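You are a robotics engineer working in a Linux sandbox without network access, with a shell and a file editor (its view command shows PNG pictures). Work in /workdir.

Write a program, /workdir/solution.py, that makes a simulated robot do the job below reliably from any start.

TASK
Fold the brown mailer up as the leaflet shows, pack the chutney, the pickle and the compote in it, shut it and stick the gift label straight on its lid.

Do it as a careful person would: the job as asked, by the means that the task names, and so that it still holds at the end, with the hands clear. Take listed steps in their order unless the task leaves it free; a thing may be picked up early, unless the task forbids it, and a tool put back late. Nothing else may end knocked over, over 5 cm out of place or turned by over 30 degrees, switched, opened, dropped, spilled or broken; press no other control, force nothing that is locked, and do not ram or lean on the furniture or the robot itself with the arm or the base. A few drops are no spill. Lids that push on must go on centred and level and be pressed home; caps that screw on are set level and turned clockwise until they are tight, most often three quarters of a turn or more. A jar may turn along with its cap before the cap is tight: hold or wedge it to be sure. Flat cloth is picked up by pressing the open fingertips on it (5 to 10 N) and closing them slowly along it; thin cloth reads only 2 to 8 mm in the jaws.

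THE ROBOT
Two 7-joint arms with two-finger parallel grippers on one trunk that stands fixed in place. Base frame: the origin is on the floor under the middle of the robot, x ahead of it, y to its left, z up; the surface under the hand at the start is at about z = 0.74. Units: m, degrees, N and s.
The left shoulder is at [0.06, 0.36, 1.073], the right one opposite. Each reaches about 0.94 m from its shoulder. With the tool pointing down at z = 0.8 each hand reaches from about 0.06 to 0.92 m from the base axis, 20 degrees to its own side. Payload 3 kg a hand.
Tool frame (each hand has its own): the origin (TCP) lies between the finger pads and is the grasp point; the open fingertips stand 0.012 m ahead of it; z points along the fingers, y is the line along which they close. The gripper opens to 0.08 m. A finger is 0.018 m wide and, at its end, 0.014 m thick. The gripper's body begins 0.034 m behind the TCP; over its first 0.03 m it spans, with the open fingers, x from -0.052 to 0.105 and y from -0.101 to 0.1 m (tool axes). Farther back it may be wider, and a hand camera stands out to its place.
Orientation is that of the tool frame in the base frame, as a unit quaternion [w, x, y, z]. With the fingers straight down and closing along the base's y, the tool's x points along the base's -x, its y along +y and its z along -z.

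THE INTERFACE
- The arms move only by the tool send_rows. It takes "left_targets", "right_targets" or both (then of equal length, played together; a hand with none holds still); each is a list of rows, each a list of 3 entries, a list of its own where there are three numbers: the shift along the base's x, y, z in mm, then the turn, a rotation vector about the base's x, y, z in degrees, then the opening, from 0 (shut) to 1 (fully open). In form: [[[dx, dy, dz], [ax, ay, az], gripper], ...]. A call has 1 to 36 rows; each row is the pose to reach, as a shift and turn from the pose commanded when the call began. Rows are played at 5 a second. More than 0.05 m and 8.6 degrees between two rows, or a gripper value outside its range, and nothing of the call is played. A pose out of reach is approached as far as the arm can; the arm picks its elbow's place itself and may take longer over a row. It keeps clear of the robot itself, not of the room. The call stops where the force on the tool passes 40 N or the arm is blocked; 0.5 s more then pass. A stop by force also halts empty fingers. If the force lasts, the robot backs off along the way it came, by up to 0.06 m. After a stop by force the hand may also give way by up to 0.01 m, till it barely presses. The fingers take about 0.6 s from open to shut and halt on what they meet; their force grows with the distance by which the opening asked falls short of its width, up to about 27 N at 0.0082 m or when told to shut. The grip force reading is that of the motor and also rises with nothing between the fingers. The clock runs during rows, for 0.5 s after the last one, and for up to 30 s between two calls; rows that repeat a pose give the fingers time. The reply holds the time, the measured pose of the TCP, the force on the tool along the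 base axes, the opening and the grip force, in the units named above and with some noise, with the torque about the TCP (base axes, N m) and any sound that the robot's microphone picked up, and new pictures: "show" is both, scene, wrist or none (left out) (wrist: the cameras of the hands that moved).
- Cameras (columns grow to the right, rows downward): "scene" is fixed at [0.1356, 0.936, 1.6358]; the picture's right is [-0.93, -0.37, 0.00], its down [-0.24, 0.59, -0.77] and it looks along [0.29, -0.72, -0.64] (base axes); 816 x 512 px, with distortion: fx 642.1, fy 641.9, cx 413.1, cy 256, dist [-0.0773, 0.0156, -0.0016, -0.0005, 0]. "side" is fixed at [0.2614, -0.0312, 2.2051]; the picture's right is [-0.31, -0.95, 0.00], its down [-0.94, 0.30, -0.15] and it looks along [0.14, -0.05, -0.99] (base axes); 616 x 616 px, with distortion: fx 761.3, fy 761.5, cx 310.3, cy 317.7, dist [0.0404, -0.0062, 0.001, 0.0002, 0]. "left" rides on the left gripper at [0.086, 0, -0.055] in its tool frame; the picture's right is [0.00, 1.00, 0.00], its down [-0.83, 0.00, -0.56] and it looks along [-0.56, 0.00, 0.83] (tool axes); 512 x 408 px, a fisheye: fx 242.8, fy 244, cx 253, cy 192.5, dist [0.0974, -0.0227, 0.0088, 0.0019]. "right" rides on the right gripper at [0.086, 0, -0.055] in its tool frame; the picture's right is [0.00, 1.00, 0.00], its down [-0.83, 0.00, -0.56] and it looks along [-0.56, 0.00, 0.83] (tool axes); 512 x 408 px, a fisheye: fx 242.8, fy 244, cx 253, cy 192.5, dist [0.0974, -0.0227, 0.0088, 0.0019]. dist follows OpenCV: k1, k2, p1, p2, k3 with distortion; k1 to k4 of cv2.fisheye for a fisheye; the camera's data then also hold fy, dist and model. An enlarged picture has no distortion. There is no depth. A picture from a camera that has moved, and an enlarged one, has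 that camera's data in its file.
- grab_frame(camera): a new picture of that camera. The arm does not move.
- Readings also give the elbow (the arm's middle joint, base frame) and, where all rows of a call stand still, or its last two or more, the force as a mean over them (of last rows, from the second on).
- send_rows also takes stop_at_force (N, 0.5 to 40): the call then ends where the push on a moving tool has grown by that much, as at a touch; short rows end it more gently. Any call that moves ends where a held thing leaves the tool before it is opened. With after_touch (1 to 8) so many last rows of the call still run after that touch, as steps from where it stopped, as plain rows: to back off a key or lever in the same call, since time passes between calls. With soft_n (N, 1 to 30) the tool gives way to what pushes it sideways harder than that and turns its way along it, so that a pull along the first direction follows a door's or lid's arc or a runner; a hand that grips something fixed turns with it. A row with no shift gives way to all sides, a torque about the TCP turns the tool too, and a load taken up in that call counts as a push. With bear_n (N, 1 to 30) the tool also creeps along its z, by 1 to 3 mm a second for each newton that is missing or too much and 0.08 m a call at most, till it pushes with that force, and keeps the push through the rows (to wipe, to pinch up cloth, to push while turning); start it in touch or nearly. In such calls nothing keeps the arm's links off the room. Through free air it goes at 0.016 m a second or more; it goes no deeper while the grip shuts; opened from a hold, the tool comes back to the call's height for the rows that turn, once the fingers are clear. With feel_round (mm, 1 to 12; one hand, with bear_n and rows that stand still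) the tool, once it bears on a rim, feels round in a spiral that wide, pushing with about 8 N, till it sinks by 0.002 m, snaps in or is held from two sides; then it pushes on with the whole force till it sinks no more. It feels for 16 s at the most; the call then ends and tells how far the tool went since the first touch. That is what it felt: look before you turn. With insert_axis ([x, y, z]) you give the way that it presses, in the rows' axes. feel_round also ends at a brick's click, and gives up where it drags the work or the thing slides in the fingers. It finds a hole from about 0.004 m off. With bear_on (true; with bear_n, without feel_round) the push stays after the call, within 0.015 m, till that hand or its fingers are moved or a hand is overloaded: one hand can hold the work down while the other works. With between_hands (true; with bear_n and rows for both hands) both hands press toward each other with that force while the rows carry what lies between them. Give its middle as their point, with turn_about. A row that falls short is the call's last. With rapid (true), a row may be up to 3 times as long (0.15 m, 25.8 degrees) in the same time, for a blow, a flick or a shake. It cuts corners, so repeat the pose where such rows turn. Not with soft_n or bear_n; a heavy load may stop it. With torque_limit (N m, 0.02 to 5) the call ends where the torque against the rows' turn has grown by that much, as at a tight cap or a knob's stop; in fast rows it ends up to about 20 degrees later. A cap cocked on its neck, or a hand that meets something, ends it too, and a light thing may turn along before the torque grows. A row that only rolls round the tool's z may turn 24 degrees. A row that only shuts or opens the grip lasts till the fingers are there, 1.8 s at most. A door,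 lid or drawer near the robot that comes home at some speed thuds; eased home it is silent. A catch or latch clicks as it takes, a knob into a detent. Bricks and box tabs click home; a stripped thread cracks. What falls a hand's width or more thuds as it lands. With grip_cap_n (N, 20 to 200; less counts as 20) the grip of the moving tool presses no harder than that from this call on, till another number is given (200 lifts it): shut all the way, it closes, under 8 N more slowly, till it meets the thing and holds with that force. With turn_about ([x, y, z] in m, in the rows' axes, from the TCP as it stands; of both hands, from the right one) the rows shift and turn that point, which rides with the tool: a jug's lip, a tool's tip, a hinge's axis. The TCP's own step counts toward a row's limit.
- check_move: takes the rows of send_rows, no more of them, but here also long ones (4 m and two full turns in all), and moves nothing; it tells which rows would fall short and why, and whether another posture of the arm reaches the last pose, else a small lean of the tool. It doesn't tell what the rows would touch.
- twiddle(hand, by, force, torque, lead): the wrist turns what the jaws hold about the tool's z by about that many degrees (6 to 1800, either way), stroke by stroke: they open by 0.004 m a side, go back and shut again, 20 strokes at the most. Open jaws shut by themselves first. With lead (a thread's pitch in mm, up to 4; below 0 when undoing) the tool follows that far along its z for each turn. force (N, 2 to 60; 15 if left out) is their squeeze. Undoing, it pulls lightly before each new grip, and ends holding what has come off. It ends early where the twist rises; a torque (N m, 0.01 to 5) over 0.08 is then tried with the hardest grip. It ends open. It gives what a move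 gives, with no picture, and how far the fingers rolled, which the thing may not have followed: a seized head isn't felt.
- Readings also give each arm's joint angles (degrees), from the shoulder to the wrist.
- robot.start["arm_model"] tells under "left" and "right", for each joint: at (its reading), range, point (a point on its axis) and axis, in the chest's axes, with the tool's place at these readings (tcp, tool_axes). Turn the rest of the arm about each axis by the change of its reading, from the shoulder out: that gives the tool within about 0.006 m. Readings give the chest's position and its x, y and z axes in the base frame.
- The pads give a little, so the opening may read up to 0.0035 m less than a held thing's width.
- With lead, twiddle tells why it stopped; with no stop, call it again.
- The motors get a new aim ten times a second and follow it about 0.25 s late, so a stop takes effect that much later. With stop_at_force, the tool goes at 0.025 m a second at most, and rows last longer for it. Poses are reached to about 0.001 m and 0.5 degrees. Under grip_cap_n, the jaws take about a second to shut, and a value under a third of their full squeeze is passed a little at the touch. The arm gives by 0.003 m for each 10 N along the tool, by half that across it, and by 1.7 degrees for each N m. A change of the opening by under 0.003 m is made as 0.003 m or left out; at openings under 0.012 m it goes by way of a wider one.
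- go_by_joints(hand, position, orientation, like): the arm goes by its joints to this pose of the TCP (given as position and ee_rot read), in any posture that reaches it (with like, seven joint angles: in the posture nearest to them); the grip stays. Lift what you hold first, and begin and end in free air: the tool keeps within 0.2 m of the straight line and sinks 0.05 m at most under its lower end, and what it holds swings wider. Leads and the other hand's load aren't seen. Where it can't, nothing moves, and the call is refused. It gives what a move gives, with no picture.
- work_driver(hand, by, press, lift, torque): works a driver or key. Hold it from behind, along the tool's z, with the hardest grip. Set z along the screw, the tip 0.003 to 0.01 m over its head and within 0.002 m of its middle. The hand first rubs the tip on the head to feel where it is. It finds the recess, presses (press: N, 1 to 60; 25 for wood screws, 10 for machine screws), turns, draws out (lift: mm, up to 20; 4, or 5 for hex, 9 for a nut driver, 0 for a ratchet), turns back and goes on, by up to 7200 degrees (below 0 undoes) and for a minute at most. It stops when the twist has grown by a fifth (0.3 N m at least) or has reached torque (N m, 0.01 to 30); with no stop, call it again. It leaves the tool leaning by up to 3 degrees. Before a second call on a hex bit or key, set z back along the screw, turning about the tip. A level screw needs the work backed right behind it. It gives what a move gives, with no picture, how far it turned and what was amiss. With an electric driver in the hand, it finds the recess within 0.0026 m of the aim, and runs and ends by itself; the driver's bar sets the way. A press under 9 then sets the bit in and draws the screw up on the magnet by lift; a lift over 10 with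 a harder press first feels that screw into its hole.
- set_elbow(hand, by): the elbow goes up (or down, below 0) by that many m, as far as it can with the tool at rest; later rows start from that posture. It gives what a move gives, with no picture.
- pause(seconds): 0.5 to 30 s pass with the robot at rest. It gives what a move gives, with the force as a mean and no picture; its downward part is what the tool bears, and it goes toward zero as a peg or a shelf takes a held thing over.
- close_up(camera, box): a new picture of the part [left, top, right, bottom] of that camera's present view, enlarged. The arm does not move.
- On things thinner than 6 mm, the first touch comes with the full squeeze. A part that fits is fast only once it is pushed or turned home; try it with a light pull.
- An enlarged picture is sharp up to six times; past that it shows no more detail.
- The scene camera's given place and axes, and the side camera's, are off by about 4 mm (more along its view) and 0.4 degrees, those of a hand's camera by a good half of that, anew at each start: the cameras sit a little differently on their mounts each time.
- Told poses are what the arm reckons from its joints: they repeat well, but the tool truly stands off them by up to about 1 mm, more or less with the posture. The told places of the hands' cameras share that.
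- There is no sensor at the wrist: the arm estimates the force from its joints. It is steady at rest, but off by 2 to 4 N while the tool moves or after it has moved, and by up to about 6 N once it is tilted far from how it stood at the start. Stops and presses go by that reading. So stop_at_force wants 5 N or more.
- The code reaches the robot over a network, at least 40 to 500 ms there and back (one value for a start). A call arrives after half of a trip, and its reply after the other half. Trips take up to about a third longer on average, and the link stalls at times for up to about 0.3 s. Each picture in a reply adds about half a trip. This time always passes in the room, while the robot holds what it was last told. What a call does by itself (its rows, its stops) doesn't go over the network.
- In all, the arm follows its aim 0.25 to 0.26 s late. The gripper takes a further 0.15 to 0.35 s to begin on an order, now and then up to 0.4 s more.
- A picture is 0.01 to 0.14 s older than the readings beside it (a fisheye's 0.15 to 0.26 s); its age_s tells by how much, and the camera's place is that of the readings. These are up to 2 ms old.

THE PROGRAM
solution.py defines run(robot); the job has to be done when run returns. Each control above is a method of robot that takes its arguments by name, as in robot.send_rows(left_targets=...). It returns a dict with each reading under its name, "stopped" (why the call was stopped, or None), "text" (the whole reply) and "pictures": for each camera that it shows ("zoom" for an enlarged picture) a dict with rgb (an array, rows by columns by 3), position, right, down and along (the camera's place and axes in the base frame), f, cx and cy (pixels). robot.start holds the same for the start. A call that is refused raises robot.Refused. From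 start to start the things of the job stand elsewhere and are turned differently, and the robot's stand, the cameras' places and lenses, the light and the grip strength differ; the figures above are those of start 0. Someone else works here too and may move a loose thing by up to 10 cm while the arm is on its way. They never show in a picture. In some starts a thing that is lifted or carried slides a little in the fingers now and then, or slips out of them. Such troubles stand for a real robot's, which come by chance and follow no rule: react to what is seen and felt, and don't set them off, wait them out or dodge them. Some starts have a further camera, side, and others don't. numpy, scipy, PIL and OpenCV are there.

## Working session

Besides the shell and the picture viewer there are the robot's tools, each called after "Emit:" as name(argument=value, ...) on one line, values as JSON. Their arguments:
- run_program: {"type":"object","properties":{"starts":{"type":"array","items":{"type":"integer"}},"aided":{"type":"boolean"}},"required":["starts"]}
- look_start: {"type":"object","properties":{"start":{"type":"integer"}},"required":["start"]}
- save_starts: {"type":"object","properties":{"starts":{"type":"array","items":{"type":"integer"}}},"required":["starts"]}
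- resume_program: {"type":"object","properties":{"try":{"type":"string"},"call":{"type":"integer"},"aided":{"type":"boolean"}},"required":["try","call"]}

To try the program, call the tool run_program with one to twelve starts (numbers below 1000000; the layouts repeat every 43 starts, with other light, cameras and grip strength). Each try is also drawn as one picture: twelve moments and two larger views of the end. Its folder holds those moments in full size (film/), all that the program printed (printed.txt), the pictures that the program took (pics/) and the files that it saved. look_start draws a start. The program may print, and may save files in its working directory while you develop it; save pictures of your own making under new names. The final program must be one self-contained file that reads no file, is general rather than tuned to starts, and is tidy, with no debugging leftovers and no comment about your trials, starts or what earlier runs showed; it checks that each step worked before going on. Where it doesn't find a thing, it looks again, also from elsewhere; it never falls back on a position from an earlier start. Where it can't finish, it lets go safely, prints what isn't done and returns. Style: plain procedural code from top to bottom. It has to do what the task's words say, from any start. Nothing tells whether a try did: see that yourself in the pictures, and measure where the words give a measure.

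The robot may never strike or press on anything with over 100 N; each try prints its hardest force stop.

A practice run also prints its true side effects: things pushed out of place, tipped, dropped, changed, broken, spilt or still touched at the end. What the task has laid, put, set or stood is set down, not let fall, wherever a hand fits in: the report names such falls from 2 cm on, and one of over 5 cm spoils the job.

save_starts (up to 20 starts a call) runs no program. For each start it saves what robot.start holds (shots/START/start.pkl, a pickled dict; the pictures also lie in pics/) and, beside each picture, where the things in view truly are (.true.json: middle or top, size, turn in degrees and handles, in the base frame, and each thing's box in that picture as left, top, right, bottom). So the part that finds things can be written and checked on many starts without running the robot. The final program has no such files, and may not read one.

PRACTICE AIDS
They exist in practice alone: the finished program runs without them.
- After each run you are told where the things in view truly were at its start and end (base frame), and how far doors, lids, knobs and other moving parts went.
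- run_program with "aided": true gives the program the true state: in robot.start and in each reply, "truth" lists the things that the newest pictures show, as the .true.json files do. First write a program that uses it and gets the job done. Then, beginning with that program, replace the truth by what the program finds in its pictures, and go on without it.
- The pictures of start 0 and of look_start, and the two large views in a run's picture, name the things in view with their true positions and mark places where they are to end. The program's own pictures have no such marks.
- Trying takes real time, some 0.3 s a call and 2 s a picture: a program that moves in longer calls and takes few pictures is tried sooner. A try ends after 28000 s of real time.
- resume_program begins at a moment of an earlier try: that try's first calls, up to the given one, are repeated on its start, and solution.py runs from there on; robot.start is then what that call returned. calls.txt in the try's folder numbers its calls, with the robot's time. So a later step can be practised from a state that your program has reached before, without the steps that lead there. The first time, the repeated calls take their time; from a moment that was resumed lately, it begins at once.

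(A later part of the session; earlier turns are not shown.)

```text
truly, parts that move: brown mailer right outer wall turns from 90 (shut) to 0 (open) degrees: 0 at the start, 0 to 90.4 on the way, 89.6 at the end; brown mailer right wall top turns from 90 (shut) to 0 (open) degrees: 0 at the start, -0.2 to 89 on the way, 86.5 at the end; brown mailer right front ear turns from 90 (shut) to 0 (open) degrees: -0 at the start, -0 to 172 on the way, 89.6 at the end; brown mailer right back ear turns from 90 (shut) to 0 (open) degrees: 0 at the start, 0 to 172 on the way, 89.6 at the end; brown mailer right inner wall turns from 90 (shut) to 0 (open) degrees: 0 at the start, 0 to 139.9 on the way, 92.9 at the end; brown mailer front wall turns from 90 (shut) to 0 (open) degrees: 0 at the start, 0 to 90.3 on the way, 89.4 at the end; brown mailer back wall turns from 90 (shut) to 0 (open) degrees: -0 at the start, -0 to 91.5 on the way, 90.6 at the end; brown mailer right lid wing turns from 90 (shut) to 0 (open) degrees: 0 at the start, -3.9 to 172 on the way, 89.2 at the end
The mailer is folded, packed, shut and labelled.

start 349: the program ran to its end; ended at 1024 s after 543 calls; force stops 0; side effects: none; picture: runs/130_start349/film.png
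truly, at the start (base frame, m): brown mailer middle [0.416, -0.031, 0.741], turned -98.0 degrees; chutney middle [0.6, 0.178, 0.762], turned -58.0 degrees; brown mailer inside top [0.419, -0.032, 0.743], turned -98.0 degrees; pickle middle [0.714, 0.156, 0.762], turned 87.0 degrees; compote middle [0.379, 0.396, 0.762], turned -85.0 degrees; gift label middle [0.602, -0.409, 0.815], turned -122.0 degrees; brown mailer left inner wall middle [0.444, 0.185, 0.741], turned to 0.0 degrees (shut 90.0, open 0.0); brown mailer left wall top middle [0.439, 0.148, 0.741], turned to 0.0 degrees (shut 90.0, open 0.0); brown mailer left outer wall middle [0.434, 0.111, 0.741], turned to 0.0 degrees (shut 90.0, open 0.0); brown mailer left front ear middle [0.334, 0.116, 0.741], turned to -0.0 degrees (shut 90.0, open 0.0); brown mailer left back ear middle [0.532, 0.09, 0.741], turned to 0.0 degrees (shut 90.0, open 0.0); brown mailer right back ear middle [0.497, -0.178, 0.741], turned to 0.0 degrees (shut 90.0, open 0.0); brown mailer right lid wing middle [0.599, -0.179, 0.741], turned to 0.0 degrees (shut 90.0, open 0.0); brown mailer right outer wall middle [0.397, -0.173, 0.741], turned to 0.0 degrees (shut 90.0, open 0.0); brown mailer right wall top middle [0.392, -0.21, 0.741], turned to 0.0 degrees (shut 90.0, open 0.0); brown mailer right inner wall middle [0.387, -0.247, 0.741], turned to 0.0 degrees (shut 90.0, open 0.0)
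truly, at the end (base frame, m): brown mailer middle [0.457, 0.027, 0.741], turned -89.0 degrees; chutney middle [0.49, 0.03, 0.765], turned -56.0 degrees; brown mailer inside top [0.461, 0.027, 0.743], turned -89.0 degrees; pickle middle [0.432, 0.083, 0.765], turned 88.0 degrees; gift label middle [0.461, 0.007, 0.81], turned -89.0 degrees; brown mailer lid middle [0.458, 0.027, 0.808], turned to 91.5 degrees (shut 90.0, open 0.0); brown mailer back wall middle [0.523, 0.029, 0.776], turned to 90.6 degrees (shut 90.0, open 0.0); brown mailer left wall top middle [0.455, 0.132, 0.811], turned to 86.9 degrees (shut 90.0, open 0.0); brown mailer right wall top middle [0.46, -0.078, 0.811], turned to 86.8 degrees (shut 90.0, open 0.0); brown mailer left lid wing middle [0.456, 0.122, 0.782], turned to 93.8 degrees (shut 90.0, open 0.0); brown mailer right lid wing middle [0.46, -0.068, 0.782], turned to 94.4 degrees (shut 90.0, open 0.0); brown mailer tuck flap middle [0.394, 0.026, 0.775], turned to 88.1 degrees (shut 90.0, open 0.0); brown mailer front wall middle [0.391, 0.026, 0.776], turned to 89.4 degrees (shut 90.0, open 0.0); brown mailer left inner wall middle [0.455, 0.128, 0.777], turned to 92.5 degrees (shut 90.0, open 0.0); brown mailer right inner wall middle [0.46, -0.074, 0.777], turned to 92.6 degrees (shut 90.0, open 0.0); brown mailer left back ear middle [0.491, 0.133, 0.774], turned to 89.6 degrees (shut 90.0, open 0.0)
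truly, parts that move: brown mailer left inner wall turns from 90 (shut) to 0 (open) degrees: 0 at the start, 0 to 139.8 on the way, 92.5 at the end; brown mailer left wall top turns from 90 (shut) to 0 (open) degrees: 0 at the start, -0.3 to 89.8 on the way, 86.9 at the end; brown mailer left outer wall turns from 90 (shut) to 0 (open) degrees: 0 at the start, 0 to 90.4 on the way, 89.6 at the end; brown mailer left front ear turns from 90 (shut) to 0 (open) degrees: -0 at the start, -0 to 172 on the way, 89.6 at the end; brown mailer left back ear turns from 90 (shut) to 0 (open) degrees: 0 at the start, 0 to 172 on the way, 89.6 at the end; brown mailer right back ear turns from 90 (shut) to 0 (open) degrees: 0 at the start, 0 to 172 on the way, 89.6 at the end; brown mailer right lid wing turns from 90 (shut) to 0 (open) degrees: 0 at the start, -7.6 to 172 on the way, 94.4 at the end; brown mailer right outer wall turns from 90 (shut) to 0 (open) degrees: 0 at the start, 0 to 90.4 on the way, 89.6 at the end
The mailer is folded, packed, shut and labelled.

start 353: the program ran to its end; ended at 1037 s after 528 calls; force stops 1, the hardest at 40 N; side effects: none; picture: runs/130_start353/film.png
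truly, at the start (base frame, m): brown mailer middle [0.377, -0.046, 0.741], turned -75.0 degrees; chutney middle [0.461, 0.264, 0.762], turned -159.0 degrees; brown mailer inside top [0.381, -0.045, 0.743], turned -75.0 degrees; pickle middle [0.499, 0.395, 0.762], turned -155.0 degrees; compote middle [0.719, 0.134, 0.762], turned -116.0 degrees; gift label middle [0.633, -0.327, 0.815], turned -101.0 degrees; brown mailer left lid wing middle [0.541, 0.125, 0.741], turned to 0.0 degrees (shut 90.0, open 0.0); brown mailer left back ear middle [0.439, 0.11, 0.741], turned to 0.0 degrees (shut 90.0, open 0.0); brown mailer right back ear middle [0.508, -0.151, 0.741], turned to 0.0 degrees (shut 90.0, open 0.0); brown mailer right lid wing middle [0.603, -0.113, 0.741], turned to 0.0 degrees (shut 90.0, open 0.0); brown mailer left inner wall middle [0.321, 0.165, 0.741], turned to 0.0 degrees (shut 90.0, open 0.0); label feeder middle [0.659, -0.332, 0.777], turned -101.0 degrees; brown mailer left wall top middle [0.331, 0.129, 0.741], turned to 0.0 degrees (shut 90.0, open 0.0); brown mailer right wall top middle [0.423, -0.221, 0.741], turned to 0.0 degrees (shut 90.0, open 0.0); brown mailer right outer wall middle [0.413, -0.184, 0.741], turned to 0.0 degrees (shut 90.0, open 0.0); brown mailer right inner wall middle [0.432, -0.257, 0.741], turned to 0.0 degrees (shut 90.0, open 0.0)
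truly, at the end (base frame, m): brown mailer middle [0.447, 0.01, 0.741], turned -87.0 degrees; chutney middle [0.474, 0.015, 0.765], turned -154.0 degrees; brown mailer inside top [0.451, 0.01, 0.743], turned -87.0 degrees; compote middle [0.426, -0.021, 0.765], turned -112.0 degrees; gift label middle [0.45, -0.011, 0.81], turned -88.0 degrees; brown mailer lid middle [0.448, 0.01, 0.808], turned to 91.3 degrees (shut 90.0, open 0.0); brown mailer back wall middle [0.513, 0.013, 0.776], turned to 90.7 degrees (shut 90.0, open 0.0); brown mailer right wall top middle [0.452, -0.095, 0.811], turned to 88.2 degrees (shut 90.0, open 0.0); brown mailer left wall top middle [0.443, 0.115, 0.811], turned to 86.2 degrees (shut 90.0, open 0.0); brown mailer left lid wing middle [0.444, 0.105, 0.782], turned to 94.6 degrees (shut 90.0, open 0.0); brown mailer right lid wing middle [0.452, -0.086, 0.782], turned to 91.7 degrees (shut 90.0, open 0.0); brown mailer tuck flap middle [0.384, 0.007, 0.775], turned to 88.3 degrees (shut 90.0, open 0.0); brown mailer front wall middle [0.381, 0.007, 0.776], turned to 89.4 degrees (shut 90.0, open 0.0); brown mailer right inner wall middle [0.452, -0.091, 0.777], turned to 91.2 degrees (shut 90.0, open 0.0); brown mailer left inner wall middle [0.443, 0.111, 0.777], turned to 93.2 degrees (shut 90.0, open 0.0); brown mailer right back ear middle [0.488, -0.093, 0.774], turned to 89.6 degrees (shut 90.0, open 0.0)
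truly, parts that move: brown mailer left lid wing turns from 90 (shut) to 0 (open) degrees: 0 at the start, -3.6 to 172 on the way, 94.6 at the end; brown mailer left back ear turns from 90 (shut) to 0 (open) degrees: 0 at the start, 0 to 172 on the way, 89.6 at the end; brown mailer right back ear turns from 90 (shut) to 0 (open) degrees: 0 at the start, 0 to 172 on the way, 89.6 at the end; brown mailer right lid wing turns from 90 (shut) to 0 (open) degrees: 0 at the start, -4.5 to 172 on the way, 91.7 at the end; brown mailer left inner wall turns from 90 (shut) to 0 (open) degrees: 0 at the start, 0 to 140.2 on the way, 93.2 at the end; brown mailer left wall top turns from 90 (shut) to 0 (open) degrees: 0 at the start, -0.2 to 89 on the way, 86.2 at the end; brown mailer right wall top turns from 90 (shut) to 0 (open) degrees: 0 at the start, -0.3 to 89.4 on the way, 88.2 at the end; brown mailer right outer wall turns from 90 (shut) to 0 (open) degrees: 0 at the start, 0 to 90.4 on the way, 89.6 at the end
The mailer is folded, packed, shut and labelled.

start 356: the program ran to its end; ended at 951 s after 540 calls; force stops 1, the hardest at 40 N; side effects: none; picture: runs/130_start356/film.png
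truly, at the start (base frame, m): brown mailer middle [0.461, -0.05, 0.741], turned -81.0 degrees; chutney middle [0.749, 0.117, 0.762], turned -11.0 degrees; brown mailer inside top [0.465, -0.05, 0.743], turned -81.0 degrees; pickle middle [0.563, 0.342, 0.762], turned -173.0 degrees; compote middle [0.644, 0.242, 0.762], turned -111.0 degrees; gift label middle [0.583, -0.459, 0.815], turned -76.0 degrees; brown mailer right outer wall middle [0.485, -0.191, 0.742], turned to 0.0 degrees (shut 90.0, open 0.0); brown mailer right wall top middle [0.491, -0.229, 0.742], turned to 0.0 degrees (shut 90.0, open 0.0); brown mailer right inner wall middle [0.497, -0.265, 0.742], turned to 0.0 degrees (shut 90.0, open 0.0); brown mailer right back ear middle [0.582, -0.167, 0.742], turned to 0.0 degrees (shut 90.0, open 0.0); brown mailer left lid wing middle [0.64, 0.104, 0.742], turned to 0.0 degrees (shut 90.0, open 0.0); brown mailer left inner wall middle [0.426, 0.165, 0.742], turned to 0.0 degrees (shut 90.0, open 0.0); brown mailer left back ear middle [0.538, 0.099, 0.742], turned to 0.0 degrees (shut 90.0, open 0.0); brown mailer right front ear middle [0.385, -0.2, 0.741], turned to 0.0 degrees (shut 90.0, open 0.0); brown mailer left wall top middle [0.432, 0.128, 0.742], turned to 0.0 degrees (shut 90.0, open 0.0); brown mailer back wall middle [0.561, -0.034, 0.742], turned to 0.0 degrees (shut 90.0, open 0.0)
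truly, at the end (base frame, m): brown mailer middle [0.461, 0.018, 0.741], turned -86.0 degrees; chutney middle [0.491, 0.022, 0.765], turned -7.0 degrees; brown mailer inside top [0.465, 0.018, 0.743], turned -86.0 degrees; pickle middle [0.431, 0.072, 0.765], turned 177.0 degrees; compote middle [0.439, -0.016, 0.765], turned -92.0 degrees; gift label middle [0.465, -0.001, 0.81], turned -86.0 degrees; brown mailer lid middle [0.462, 0.018, 0.808], turned to 91.5 degrees (shut 90.0, open 0.0); brown mailer back wall middle [0.527, 0.022, 0.776], turned to 90.6 degrees (shut 90.0, open 0.0); brown mailer right wall top middle [0.468, -0.087, 0.811], turned to 87.8 degrees (shut 90.0, open 0.0); brown mailer left wall top middle [0.454, 0.123, 0.811], turned to 85.7 degrees (shut 90.0, open 0.0); brown mailer right lid wing middle [0.468, -0.077, 0.782], turned to 93.6 degrees (shut 90.0, open 0.0); brown mailer left lid wing middle [0.455, 0.112, 0.782], turned to 94.9 degrees (shut 90.0, open 0.0); brown mailer tuck flap middle [0.398, 0.013, 0.775], turned to 88.1 degrees (shut 90.0, open 0.0); brown mailer front wall middle [0.394, 0.013, 0.776], turned to 89.4 degrees (shut 90.0, open 0.0); brown mailer right inner wall middle [0.468, -0.084, 0.777], turned to 91.6 degrees (shut 90.0, open 0.0); brown mailer left inner wall middle [0.454, 0.119, 0.777], turned to 93.6 degrees (shut 90.0, open 0.0)
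truly, parts that move: brown mailer right outer wall turns from 90 (shut) to 0 (open) degrees: 0 at the start, 0 to 90.4 on the way, 89.6 at the end; brown mailer right wall top turns from 90 (shut) to 0 (open) degrees: 0 at the start, -0.3 to 89.2 on the way, 87.8 at the end; brown mailer right inner wall turns from 90 (shut) to 0 (open) degrees: 0 at the start, 0 to 139.2 on the way, 91.6 at the end; brown mailer right back ear turns from 90 (shut) to 0 (open) degrees: 0 at the start, 0 to 172 on the way, 89.6 at the end; brown mailer left lid wing turns from 90 (shut) to 0 (open) degrees: 0 at the start, -2.9 to 172 on the way, 94.9 at the end; brown mailer left inner wall turns from 90 (shut) to 0 (open) degrees: 0 at the start, 0 to 140.5 on the way, 93.6 at the end; brown mailer left back ear turns from 90 (shut) to 0 (open) degrees: 0 at the start, 0 to 172 on the way, 89.6 at the end; brown mailer right front ear turns from 90 (shut) to 0 (open) degrees: 0 at the start, 0 to 172 on the way, 89.6 at the end
The mailer is folded, packed, shut and labelled.

start 360: the program ran to its end; ended at 843 s after 539 calls; force stops 1, the hardest at 40 N; side effects: none; picture: runs/130_start360/film.png
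truly, at the start (base frame, m): brown mailer middle [0.378, -0.093, 0.741], turned -101.0 degrees; chutney middle [0.329, 0.218, 0.762], turned 101.0 degrees; brown mailer inside top [0.382, -0.094, 0.743], turned -101.0 degrees; pickle middle [0.525, 0.09, 0.762], turned 108.0 degrees; compote middle [0.624, 0.234, 0.762], turned -99.0 degrees; gift label middle [0.658, -0.447, 0.815], turned -75.0 degrees; brown mailer right lid wing middle [0.553, -0.251, 0.741], turned to 0.0 degrees (shut 90.0, open 0.0); brown mailer right back ear middle [0.451, -0.244, 0.741], turned to 0.0 degrees (shut 90.0, open 0.0); brown mailer left inner wall middle [0.417, 0.121, 0.741], turned to 0.0 degrees (shut 90.0, open 0.0); brown mailer left back ear middle [0.5, 0.021, 0.741], turned to 0.0 degrees (shut 90.0, open 0.0); brown mailer right wall top middle [0.345, -0.271, 0.741], turned to 0.0 degrees (shut 90.0, open 0.0); brown mailer right inner wall middle [0.338, -0.308, 0.741], turned to 0.0 degrees (shut 90.0, open 0.0); label feeder middle [0.683, -0.44, 0.777], turned -75.0 degrees; brown mailer right outer wall middle [0.352, -0.234, 0.741], turned to 0.0 degrees (shut 90.0, open 0.0); brown mailer left wall top middle [0.411, 0.085, 0.741], turned to 0.0 degrees (shut 90.0, open 0.0); brown mailer left lid wing middle [0.598, -0.009, 0.741], turned to 0.0 degrees (shut 90.0, open 0.0)
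truly, at the end (base frame, m): brown mailer middle [0.464, -0.051, 0.741], turned -89.0 degrees; chutney middle [0.49, -0.047, 0.765], turned 107.0 degrees; brown mailer inside top [0.468, -0.051, 0.743], turned -89.0 degrees; pickle middle [0.439, 0.006, 0.765], turned 109.0 degrees; compote middle [0.441, -0.082, 0.765], turned -97.0 degrees; gift label middle [0.466, -0.071, 0.81], turned -89.0 degrees; brown mailer lid middle [0.465, -0.051, 0.808], turned to 91.5 degrees (shut 90.0, open 0.0); brown mailer back wall middle [0.53, -0.051, 0.776], turned to 90.6 degrees (shut 90.0, open 0.0); brown mailer right wall top middle [0.465, -0.157, 0.811], turned to 87.3 degrees (shut 90.0, open 0.0); brown mailer left wall top middle [0.463, 0.054, 0.811], turned to 86.0 degrees (shut 90.0, open 0.0); brown mailer right lid wing middle [0.466, -0.147, 0.782], turned to 94.2 degrees (shut 90.0, open 0.0); brown mailer left lid wing middle [0.464, 0.043, 0.782], turned to 94.5 degrees (shut 90.0, open 0.0); brown mailer tuck flap middle [0.401, -0.052, 0.775], turned to 88.1 degrees (shut 90.0, open 0.0); brown mailer front wall middle [0.397, -0.052, 0.776], turned to 89.4 degrees (shut 90.0, open 0.0); brown mailer right inner wall middle [0.465, -0.153, 0.777], turned to 92.1 degrees (shut 90.0, open 0.0); brown mailer left inner wall middle [0.463, 0.05, 0.777], turned to 93.4 degrees (shut 90.0, open 0.0)
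truly, parts that move: brown mailer right lid wing turns from 90 (shut) to 0 (open) degrees: 0 at the start, -6.6 to 172 on the way, 94.2 at the end; brown mailer right back ear turns from 90 (shut) to 0 (open) degrees: 0 at the start, 0 to 172 on the way, 89.6 at the end; brown mailer left inner wall turns from 90 (shut) to 0 (open) degrees: 0 at the start, 0 to 140.1 on the way, 93.4 at the end; brown mailer left back ear turns from 90 (shut) to 0 (open) degrees: 0 at the start, 0 to 172 on the way, 89.6 at the end; brown mailer right wall top turns from 90 (shut) to 0 (open) degrees: 0 at the start, -0.2 to 90 on the way, 87.3 at the end; brown mailer right inner wall turns from 90 (shut) to 0 (open) degrees: 0 at the start, 0 to 139.7 on the way, 92.1 at the end; brown mailer right outer wall turns from 90 (shut) to 0 (open) degrees: 0 at the start, 0 to 90.4 on the way, 89.6 at the end; brown mailer left wall top turns from 90 (shut) to 0 (open) degrees: 0 at the start, -0.2 to 89.1 on the way, 86 at the end
The mailer is folded, packed, shut and labelled.

start 364: the program ran to its end; ended at 970 s after 543 calls; force stops 1, the hardest at 40 N; side effects: none; picture: runs/130_start364/film.png
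truly, at the start (base frame, m): brown mailer middle [0.396, 0.033, 0.741], turned -91.0 degrees; chutney middle [0.334, 0.34, 0.762], turned 143.0 degrees; brown mailer inside top [0.4, 0.033, 0.743], turned -91.0 degrees; pickle middle [0.546, 0.314, 0.762], turned -163.0 degrees; compote middle [0.637, 0.379, 0.762], turned -118.0 degrees; gift label middle [0.5, -0.28, 0.815], turned -82.0 degrees; brown mailer left inner wall middle [0.399, 0.251, 0.741], turned to 0.0 degrees (shut 90.0, open 0.0); brown mailer right outer wall middle [0.394, -0.11, 0.741], turned to 0.0 degrees (shut 90.0, open 0.0); brown mailer left wall top middle [0.398, 0.214, 0.741], turned to 0.0 degrees (shut 90.0, open 0.0); brown mailer right wall top middle [0.393, -0.148, 0.741], turned to 0.0 degrees (shut 90.0, open 0.0); brown mailer right back ear middle [0.494, -0.103, 0.741], turned to 0.0 degrees (shut 90.0, open 0.0); brown mailer back wall middle [0.497, 0.032, 0.741], turned to -0.0 degrees (shut 90.0, open 0.0); brown mailer right front ear middle [0.294, -0.1, 0.741], turned to -0.0 degrees (shut 90.0, open 0.0); brown mailer left outer wall middle [0.398, 0.176, 0.741], turned to 0.0 degrees (shut 90.0, open 0.0); brown mailer front wall middle [0.295, 0.035, 0.741], turned to 0.0 degrees (shut 90.0, open 0.0); brown mailer right inner wall middle [0.393, -0.185, 0.741], turned to 0.0 degrees (shut 90.0, open 0.0)
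truly, at the end (base frame, m): brown mailer middle [0.455, 0.032, 0.741], turned -91.0 degrees; chutney middle [0.481, 0.035, 0.765], turned 145.0 degrees; brown mailer inside top [0.459, 0.032, 0.743], turned -91.0 degrees; pickle middle [0.43, 0.089, 0.765], turned -163.0 degrees; compote middle [0.43, 0.0, 0.765], turned -118.0 degrees; gift label middle [0.458, 0.012, 0.81], turned -91.0 degrees; brown mailer lid middle [0.456, 0.032, 0.808], turned to 91.5 degrees (shut 90.0, open 0.0); brown mailer back wall middle [0.522, 0.031, 0.776], turned to 90.6 degrees (shut 90.0, open 0.0); brown mailer right wall top middle [0.453, -0.073, 0.811], turned to 84.9 degrees (shut 90.0, open 0.0); brown mailer left wall top middle [0.458, 0.137, 0.811], turned to 88.5 degrees (shut 90.0, open 0.0); brown mailer left lid wing middle [0.459, 0.127, 0.782], turned to 94.6 degrees (shut 90.0, open 0.0); brown mailer right lid wing middle [0.454, -0.065, 0.782], turned to 89.2 degrees (shut 90.0, open 0.0); brown mailer tuck flap middle [0.392, 0.034, 0.775], turned to 88.1 degrees (shut 90.0, open 0.0); brown mailer front wall middle [0.389, 0.034, 0.776], turned to 89.4 degrees (shut 90.0, open 0.0); brown mailer right inner wall middle [0.453, -0.069, 0.777], turned to 94.5 degrees (shut 90.0, open 0.0); brown mailer left inner wall middle [0.458, 0.134, 0.777], turned to 90.9 degrees (shut 90.0, open 0.0)
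truly, parts that move: brown mailer left inner wall turns from 90 (shut) to 0 (open) degrees: 0 at the start, 0 to 141 on the way, 90.9 at the end; brown mailer right outer wall turns from 90 (shut) to 0 (open) degrees: 0 at the start, 0 to 90.4 on the way, 89.6 at the end; brown mailer left wall top turns from 90 (shut) to 0 (open) degrees: 0 at the start, -0.4 to 90.1 on the way, 88.5 at the end; brown mailer right wall top turns from 90 (shut) to 0 (open) degrees: 0 at the start, -2.6 to 87.8 on the way, 84.9 at the end; brown mailer right back ear turns from 90 (shut) to 0 (open) degrees: 0 at the start, 0 to 172 on the way, 89.6 at the end; brown mailer back wall turns from 90 (shut) to 0 (open) degrees: -0 at the start, -0 to 92 on the way, 90.6 at the end; brown mailer right front ear turns from 90 (shut) to 0 (open) degrees: -0 at the start, -0 to 172 on the way, 89.6 at the end; brown mailer left outer wall turns from 90 (shut) to 0 (open) degrees: 0 at the start, -0.1 to 90.4 on the way, 89.6 at the end
The mailer is folded, packed, shut and labelled.

start 368: the program ran to its end; ended at 947 s after 552 calls; force stops 4, the hardest at 40 N; side effects: none; picture: runs/130_start368/film.png
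truly, at the start (base frame, m): brown mailer middle [0.372, -0.148, 0.741], turned -104.0 degrees; chutney middle [0.37, 0.239, 0.762], turned 155.0 degrees; brown mailer inside top [0.376, -0.149, 0.743], turned -104.0 degrees; pickle middle [0.511, 0.231, 0.762], turned -160.0 degrees; compote middle [0.315, 0.078, 0.762], turned 16.0 degrees; gift label middle [0.578, -0.42, 0.815], turned -64.0 degrees; brown mailer left inner wall middle [0.424, 0.064, 0.741], turned to 0.0 degrees (shut 90.0, open 0.0); label feeder middle [0.601, -0.409, 0.777], turned -64.0 degrees; brown mailer left wall top middle [0.415, 0.028, 0.741], turned to 0.0 degrees (shut 90.0, open 0.0); brown mailer left back ear middle [0.501, -0.041, 0.741], turned to 0.0 degrees (shut 90.0, open 0.0); brown mailer left outer wall middle [0.406, -0.009, 0.741], turned to 0.0 degrees (shut 90.0, open 0.0); brown mailer right lid wing middle [0.537, -0.316, 0.741], turned to 0.0 degrees (shut 90.0, open 0.0); brown mailer left lid wing middle [0.597, -0.077, 0.741], turned to 0.0 degrees (shut 90.0, open 0.0); brown mailer lid middle [0.566, -0.196, 0.741], turned to -0.0 degrees (shut 90.0, open 0.0); brown mailer tuck flap middle [0.659, -0.219, 0.741], turned to -0.0 degrees (shut 90.0, open 0.0); brown mailer right back ear middle [0.436, -0.303, 0.741], turned to 0.0 degrees (shut 90.0, open 0.0)
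truly, at the end (base frame, m): brown mailer middle [0.462, 0.033, 0.741], turned -89.0 degrees; chutney middle [0.492, 0.036, 0.765], turned 151.0 degrees; brown mailer inside top [0.466, 0.033, 0.743], turned -89.0 degrees; compote middle [0.439, 0.001, 0.765], turned 17.0 degrees; gift label middle [0.463, 0.015, 0.81], turned -89.0 degrees; brown mailer lid middle [0.463, 0.033, 0.808], turned to 91.5 degrees (shut 90.0, open 0.0); brown mailer back wall middle [0.528, 0.034, 0.776], turned to 90.6 degrees (shut 90.0, open 0.0); brown mailer right wall top middle [0.464, -0.072, 0.811], turned to 85.4 degrees (shut 90.0, open 0.0); brown mailer left wall top middle [0.46, 0.138, 0.811], turned to 87.5 degrees (shut 90.0, open 0.0); brown mailer left lid wing middle [0.461, 0.128, 0.782], turned to 94.4 degrees (shut 90.0, open 0.0); brown mailer right lid wing middle [0.464, -0.065, 0.782], turned to 89.2 degrees (shut 90.0, open 0.0); brown mailer tuck flap middle [0.398, 0.032, 0.775], turned to 88.1 degrees (shut 90.0, open 0.0); brown mailer front wall middle [0.395, 0.031, 0.776], turned to 89.4 degrees (shut 90.0, open 0.0); brown mailer right inner wall middle [0.464, -0.069, 0.777], turned to 94.0 degrees (shut 90.0, open 0.0); brown mailer left inner wall middle [0.46, 0.134, 0.777], turned to 91.9 degrees (shut 90.0, open 0.0); brown mailer right back ear middle [0.5, -0.072, 0.774], turned to 89.6 degrees (shut 90.0, open 0.0)
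truly, parts that move: brown mailer left inner wall turns from 90 (shut) to 0 (open) degrees: 0 at the start, 0 to 140.7 on the way, 91.9 at the end; brown mailer left wall top turns from 90 (shut) to 0 (open) degrees: 0 at the start, -0.4 to 89.2 on the way, 87.5 at the end; brown mailer left back ear turns from 90 (shut) to 0 (open) degrees: 0 at the start, 0 to 172 on the way, 89.6 at the end; brown mailer left outer wall turns from 90 (shut) to 0 (open) degrees: 0 at the start, 0 to 90.4 on the way, 89.6 at the end; brown mailer right lid wing turns from 90 (shut) to 0 (open) degrees: 0 at the start, -3.7 to 172 on the way, 89.2 at the end; brown mailer left lid wing turns from 90 (shut) to 0 (open) degrees: 0 at the start, -2.6 to 172 on the way, 94.4 at the end; brown mailer lid turns from 90 (shut) to 0 (open) degrees: -0 at the start, -1.5 to 91.5 on the way, 91.5 at the end; brown mailer tuck flap turns from 90 (shut) to 0 (open) degrees: -0 at the start, -1.3 to 116.4 on the way, 88.1 at the end
The mailer is folded, packed, shut and labelled.

start 369: the program ran to its end; ended at 894 s after 557 calls; force stops 2, the hardest at 40 N; side effects: none; picture: runs/130_start369/film.png
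truly, at the start (base frame, m): brown mailer middle [0.44, -0.019, 0.741], turned -121.0 degrees; chutney middle [0.509, 0.255, 0.762], turned -123.0 degrees; brown mailer inside top [0.443, -0.021, 0.743], turned -121.0 degrees; pickle middle [0.701, 0.192, 0.762], turned 170.0 degrees; compote middle [0.409, 0.283, 0.762], turned -3.0 degrees; gift label middle [0.558, -0.47, 0.815], turned -71.0 degrees; brown mailer left front ear middle [0.424, 0.148, 0.741], turned to -0.0 degrees (shut 90.0, open 0.0); brown mailer left inner wall middle [0.552, 0.168, 0.741], turned to 0.0 degrees (shut 90.0, open 0.0); brown mailer left wall top middle [0.533, 0.136, 0.741], turned to 0.0 degrees (shut 90.0, open 0.0); brown mailer left outer wall middle [0.514, 0.103, 0.741], turned to 0.0 degrees (shut 90.0, open 0.0); brown mailer right lid wing middle [0.549, -0.228, 0.741], turned to 0.0 degrees (shut 90.0, open 0.0); brown mailer lid middle [0.612, -0.122, 0.741], turned to -0.0 degrees (shut 90.0, open 0.0); brown mailer right back ear middle [0.456, -0.186, 0.741], turned to 0.0 degrees (shut 90.0, open 0.0); brown mailer back wall middle [0.527, -0.071, 0.741], turned to -0.0 degrees (shut 90.0, open 0.0); brown mailer left back ear middle [0.595, 0.045, 0.741], turned to 0.0 degrees (shut 90.0, open 0.0); brown mailer front wall middle [0.354, 0.033, 0.741], turned to 0.0 degrees (shut 90.0, open 0.0)
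truly, at the end (base frame, m): brown mailer middle [0.462, 0.017, 0.741], turned -88.0 degrees; chutney middle [0.493, 0.023, 0.765], turned -121.0 degrees; brown mailer inside top [0.466, 0.017, 0.743], turned -88.0 degrees; pickle middle [0.436, 0.075, 0.765], turned -170.0 degrees; compote middle [0.44, -0.013, 0.765], turned 4.0 degrees; gift label middle [0.465, -0.002, 0.81], turned -89.0 degrees; brown mailer lid middle [0.463, 0.017, 0.808], turned to 91.5 degrees (shut 90.0, open 0.0); brown mailer back wall middle [0.528, 0.019, 0.776], turned to 90.6 degrees (shut 90.0, open 0.0); brown mailer left wall top middle [0.459, 0.123, 0.811], turned to 85.8 degrees (shut 90.0, open 0.0); brown mailer right wall top middle [0.465, -0.088, 0.811], turned to 87.9 degrees (shut 90.0, open 0.0); brown mailer left lid wing middle [0.46, 0.113, 0.782], turned to 93.2 degrees (shut 90.0, open 0.0); brown mailer right lid wing middle [0.465, -0.078, 0.782], turned to 93.4 degrees (shut 90.0, open 0.0); brown mailer tuck flap middle [0.398, 0.015, 0.775], turned to 88.1 degrees (shut 90.0, open 0.0); brown mailer front wall middle [0.395, 0.015, 0.776], turned to 89.4 degrees (shut 90.0, open 0.0); brown mailer left inner wall middle [0.459, 0.119, 0.777], turned to 93.6 degrees (shut 90.0, open 0.0); brown mailer right inner wall middle [0.465, -0.084, 0.777], turned to 91.5 degrees (shut 90.0, open 0.0)
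truly, parts that move: brown mailer left front ear turns from 90 (shut) to 0 (open) degrees: -0 at the start, -0 to 172 on the way, 89.6 at the end; brown mailer left inner wall turns from 90 (shut) to 0 (open) degrees: 0 at the start, 0 to 140 on the way, 93.6 at the end; brown mailer left wall top turns from 90 (shut) to 0 (open) degrees: 0 at the start, -0.3 to 89.4 on the way, 85.8 at the end; brown mailer left outer wall turns from 90 (shut) to 0 (open) degrees: 0 at the start, 0 to 90.4 on the way, 89.6 at the end; brown mailer right lid wing turns from 90 (shut) to 0 (open) degrees: 0 at the start, -4.8 to 172 on the way, 93.4 at the end; brown mailer lid turns from 90 (shut) to 0 (open) degrees: -0 at the start, -1.4 to 91.5 on the way, 91.5 at the end; brown mailer right back ear turns from 90 (shut) to 0 (open) degrees: 0 at the start, 0 to 172 on the way, 89.6 at the end; brown mailer back wall turns from 90 (shut) to 0 (open) degrees: -0 at the start, -0 to 92 on the way, 90.6 at the end
The mailer is folded, packed, shut and labelled.

start 375: the program ran to its end; ended at 939 s after 570 calls; force stops 1, the hardest at 40 N; side effects: none; picture: runs/130_start375/film.png
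truly, at the start (base frame, m): brown mailer middle [0.465, -0.1, 0.741], turned -100.0 degrees; chutney middle [0.654, 0.191, 0.762], turned -130.0 degrees; brown mailer inside top [0.469, -0.1, 0.743], turned -100.0 degrees; pickle middle [0.375, 0.314, 0.762], turned -132.0 degrees; compote middle [0.609, 0.32, 0.762], turned -71.0 degrees; gift label middle [0.422, -0.424, 0.815], turned -98.0 degrees; brown mailer right back ear middle [0.541, -0.249, 0.741], turned to 0.0 degrees (shut 90.0, open 0.0); brown mailer right outer wall middle [0.441, -0.241, 0.741], turned to 0.0 degrees (shut 90.0, open 0.0); brown mailer right wall top middle [0.435, -0.278, 0.741], turned to 0.0 degrees (shut 90.0, open 0.0); brown mailer right inner wall middle [0.429, -0.315, 0.741], turned to 0.0 degrees (shut 90.0, open 0.0); label feeder middle [0.447, -0.428, 0.777], turned -98.0 degrees; brown mailer right lid wing middle [0.643, -0.255, 0.741], turned to 0.0 degrees (shut 90.0, open 0.0); brown mailer back wall middle [0.564, -0.117, 0.741], turned to -0.0 degrees (shut 90.0, open 0.0); brown mailer right front ear middle [0.344, -0.216, 0.741], turned to -0.0 degrees (shut 90.0, open 0.0); brown mailer lid middle [0.662, -0.133, 0.741], turned to -0.0 degrees (shut 90.0, open 0.0); brown mailer front wall middle [0.365, -0.083, 0.741], turned to 0.0 degrees (shut 90.0, open 0.0)
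truly, at the end (base frame, m): brown mailer middle [0.444, 0.053, 0.741], turned -90.0 degrees; chutney middle [0.475, 0.057, 0.765], turned -130.0 degrees; brown mailer inside top [0.448, 0.053, 0.743], turned -90.0 degrees; pickle middle [0.419, 0.11, 0.765], turned -151.0 degrees; compote middle [0.42, 0.021, 0.765], turned -47.0 degrees; gift label middle [0.446, 0.032, 0.81], turned -90.0 degrees; brown mailer lid middle [0.445, 0.053, 0.808], turned to 91.5 degrees (shut 90.0, open 0.0); brown mailer back wall middle [0.51, 0.054, 0.776], turned to 90.6 degrees (shut 90.0, open 0.0); brown mailer right wall top middle [0.445, -0.052, 0.811], turned to 87.8 degrees (shut 90.0, open 0.0); brown mailer left wall top middle [0.443, 0.158, 0.811], turned to 87.3 degrees (shut 90.0, open 0.0); brown mailer right lid wing middle [0.445, -0.042, 0.782], turned to 94.2 degrees (shut 90.0, open 0.0); brown mailer left lid wing middle [0.444, 0.148, 0.782], turned to 94.4 degrees (shut 90.0, open 0.0); brown mailer tuck flap middle [0.38, 0.053, 0.775], turned to 88.1 degrees (shut 90.0, open 0.0); brown mailer front wall middle [0.377, 0.053, 0.776], turned to 89.4 degrees (shut 90.0, open 0.0); brown mailer right inner wall middle [0.445, -0.048, 0.777], turned to 91.6 degrees (shut 90.0, open 0.0); brown mailer left inner wall middle [0.443, 0.155, 0.777], turned to 92.1 degrees (shut 90.0, open 0.0)
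truly, parts that move: brown mailer right back ear turns from 90 (shut) to 0 (open) degrees: 0 at the start, 0 to 172 on the way, 89.6 at the end; brown mailer right outer wall turns from 90 (shut) to 0 (open) degrees: 0 at the start, 0 to 90.4 on the way, 89.6 at the end; brown mailer right wall top turns from 90 (shut) to 0 (open) degrees: 0 at the start, -0.2 to 89 on the way, 87.8 at the end; brown mailer right inner wall turns from 90 (shut) to 0 (open) degrees: 0 at the start, 0 to 139.9 on the way, 91.6 at the end; brown mailer right lid wing turns from 90 (shut) to 0 (open) degrees: 0 at the start, -4.6 to 172 on the way, 94.2 at the end; brown mailer back wall turns from 90 (shut) to 0 (open) degrees: -0 at the start, -0 to 91.7 on the way, 90.6 at the end; brown mailer right front ear turns from 90 (shut) to 0 (open) degrees: -0 at the start, -0 to 172 on the way, 89.6 at the end; brown mailer lid turns from 90 (shut) to 0 (open) degrees: -0 at the start, -1.4 to 91.5 on the way, 91.5 at the end
The mailer is folded, packed, shut and labelled.

start 385: the program ran to its end; ended at 858 s after 525 calls; force stops 1, the hardest at 40 N; side effects: none; picture: runs/130_start385/film.png
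truly, at the start (base frame, m): brown mailer middle [0.555, -0.159, 0.741], turned -110.0 degrees; chutney middle [0.719, 0.181, 0.762], turned 1.0 degrees; brown mailer inside top [0.558, -0.161, 0.743], turned -110.0 degrees; pickle middle [0.49, 0.252, 0.762], turned -149.0 degrees; compote middle [0.627, 0.17, 0.762], turned -162.0 degrees; gift label middle [0.829, -0.473, 0.815], turned -125.0 degrees; brown mailer right outer wall middle [0.505, -0.293, 0.741], turned to 0.0 degrees (shut 90.0, open 0.0); brown mailer right wall top middle [0.492, -0.329, 0.741], turned to 0.0 degrees (shut 90.0, open 0.0); brown mailer right front ear middle [0.414, -0.251, 0.741], turned to -0.0 degrees (shut 90.0, open 0.0); brown mailer left inner wall middle [0.631, 0.045, 0.741], turned to 0.0 degrees (shut 90.0, open 0.0); brown mailer right inner wall middle [0.479, -0.364, 0.741], turned to 0.0 degrees (shut 90.0, open 0.0); brown mailer left front ear middle [0.508, 0.002, 0.741], turned to -0.0 degrees (shut 90.0, open 0.0); brown mailer left wall top middle [0.618, 0.01, 0.741], turned to 0.0 degrees (shut 90.0, open 0.0); brown mailer right back ear middle [0.601, -0.321, 0.741], turned to 0.0 degrees (shut 90.0, open 0.0); brown mailer left outer wall middle [0.604, -0.025, 0.741], turned to 0.0 degrees (shut 90.0, open 0.0); brown mailer front wall middle [0.46, -0.124, 0.741], turned to 0.0 degrees (shut 90.0, open 0.0)
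truly, at the end (base frame, m): brown mailer middle [0.479, 0.054, 0.741], turned -88.0 degrees; chutney middle [0.505, 0.058, 0.765], turned 4.0 degrees; brown mailer inside top [0.483, 0.054, 0.743], turned -88.0 degrees; pickle middle [0.453, 0.112, 0.765], turned -147.0 degrees; compote middle [0.456, 0.023, 0.765], turned -161.0 degrees; gift label middle [0.476, 0.034, 0.81], turned -89.0 degrees; brown mailer lid middle [0.479, 0.054, 0.808], turned to 91.4 degrees (shut 90.0, open 0.0); brown mailer back wall middle [0.545, 0.056, 0.776], turned to 90.6 degrees (shut 90.0, open 0.0); brown mailer right wall top middle [0.482, -0.051, 0.811], turned to 87.5 degrees (shut 90.0, open 0.0); brown mailer left wall top middle [0.475, 0.159, 0.811], turned to 88.0 degrees (shut 90.0, open 0.0); brown mailer left lid wing middle [0.476, 0.149, 0.782], turned to 94.7 degrees (shut 90.0, open 0.0); brown mailer right lid wing middle [0.482, -0.043, 0.782], turned to 89.2 degrees (shut 90.0, open 0.0); brown mailer tuck flap middle [0.415, 0.052, 0.775], turned to 88.2 degrees (shut 90.0, open 0.0); brown mailer front wall middle [0.412, 0.052, 0.776], turned to 89.4 degrees (shut 90.0, open 0.0); brown mailer right inner wall middle [0.482, -0.047, 0.777], turned to 91.9 degrees (shut 90.0, open 0.0); brown mailer left inner wall middle [0.475, 0.155, 0.777], turned to 91.4 degrees (shut 90.0, open 0.0)
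truly, parts that move: brown mailer right outer wall turns from 90 (shut) to 0 (open) degrees: 0 at the start, -0.1 to 90.4 on the way, 89.6 at the end; brown mailer right wall top turns from 90 (shut) to 0 (open) degrees: 0 at the start, -0.3 to 88.7 on the way, 87.5 at the end; brown mailer right front ear turns from 90 (shut) to 0 (open) degrees: -0 at the start, -0 to 172 on the way, 89.6 at the end; brown mailer left inner wall turns from 90 (shut) to 0 (open) degrees: 0 at the start, 0 to 140.2 on the way, 91.4 at the end; brown mailer right inner wall turns from 90 (shut) to 0 (open) degrees: 0 at the start, 0 to 140 on the way, 91.9 at the end; brown mailer left front ear turns from 90 (shut) to 0 (open) degrees: -0 at the start, -0 to 172 on the way, 89.6 at the end; brown mailer left wall top turns from 90 (shut) to 0 (open) degrees: 0 at the start, -0.3 to 89.5 on the way, 88 at the end; brown mailer right back ear turns from 90 (shut) to 0 (open) degrees: 0 at the start, 0 to 172 on the way, 89.6 at the end
The mailer is folded, packed, shut and labelled.
```

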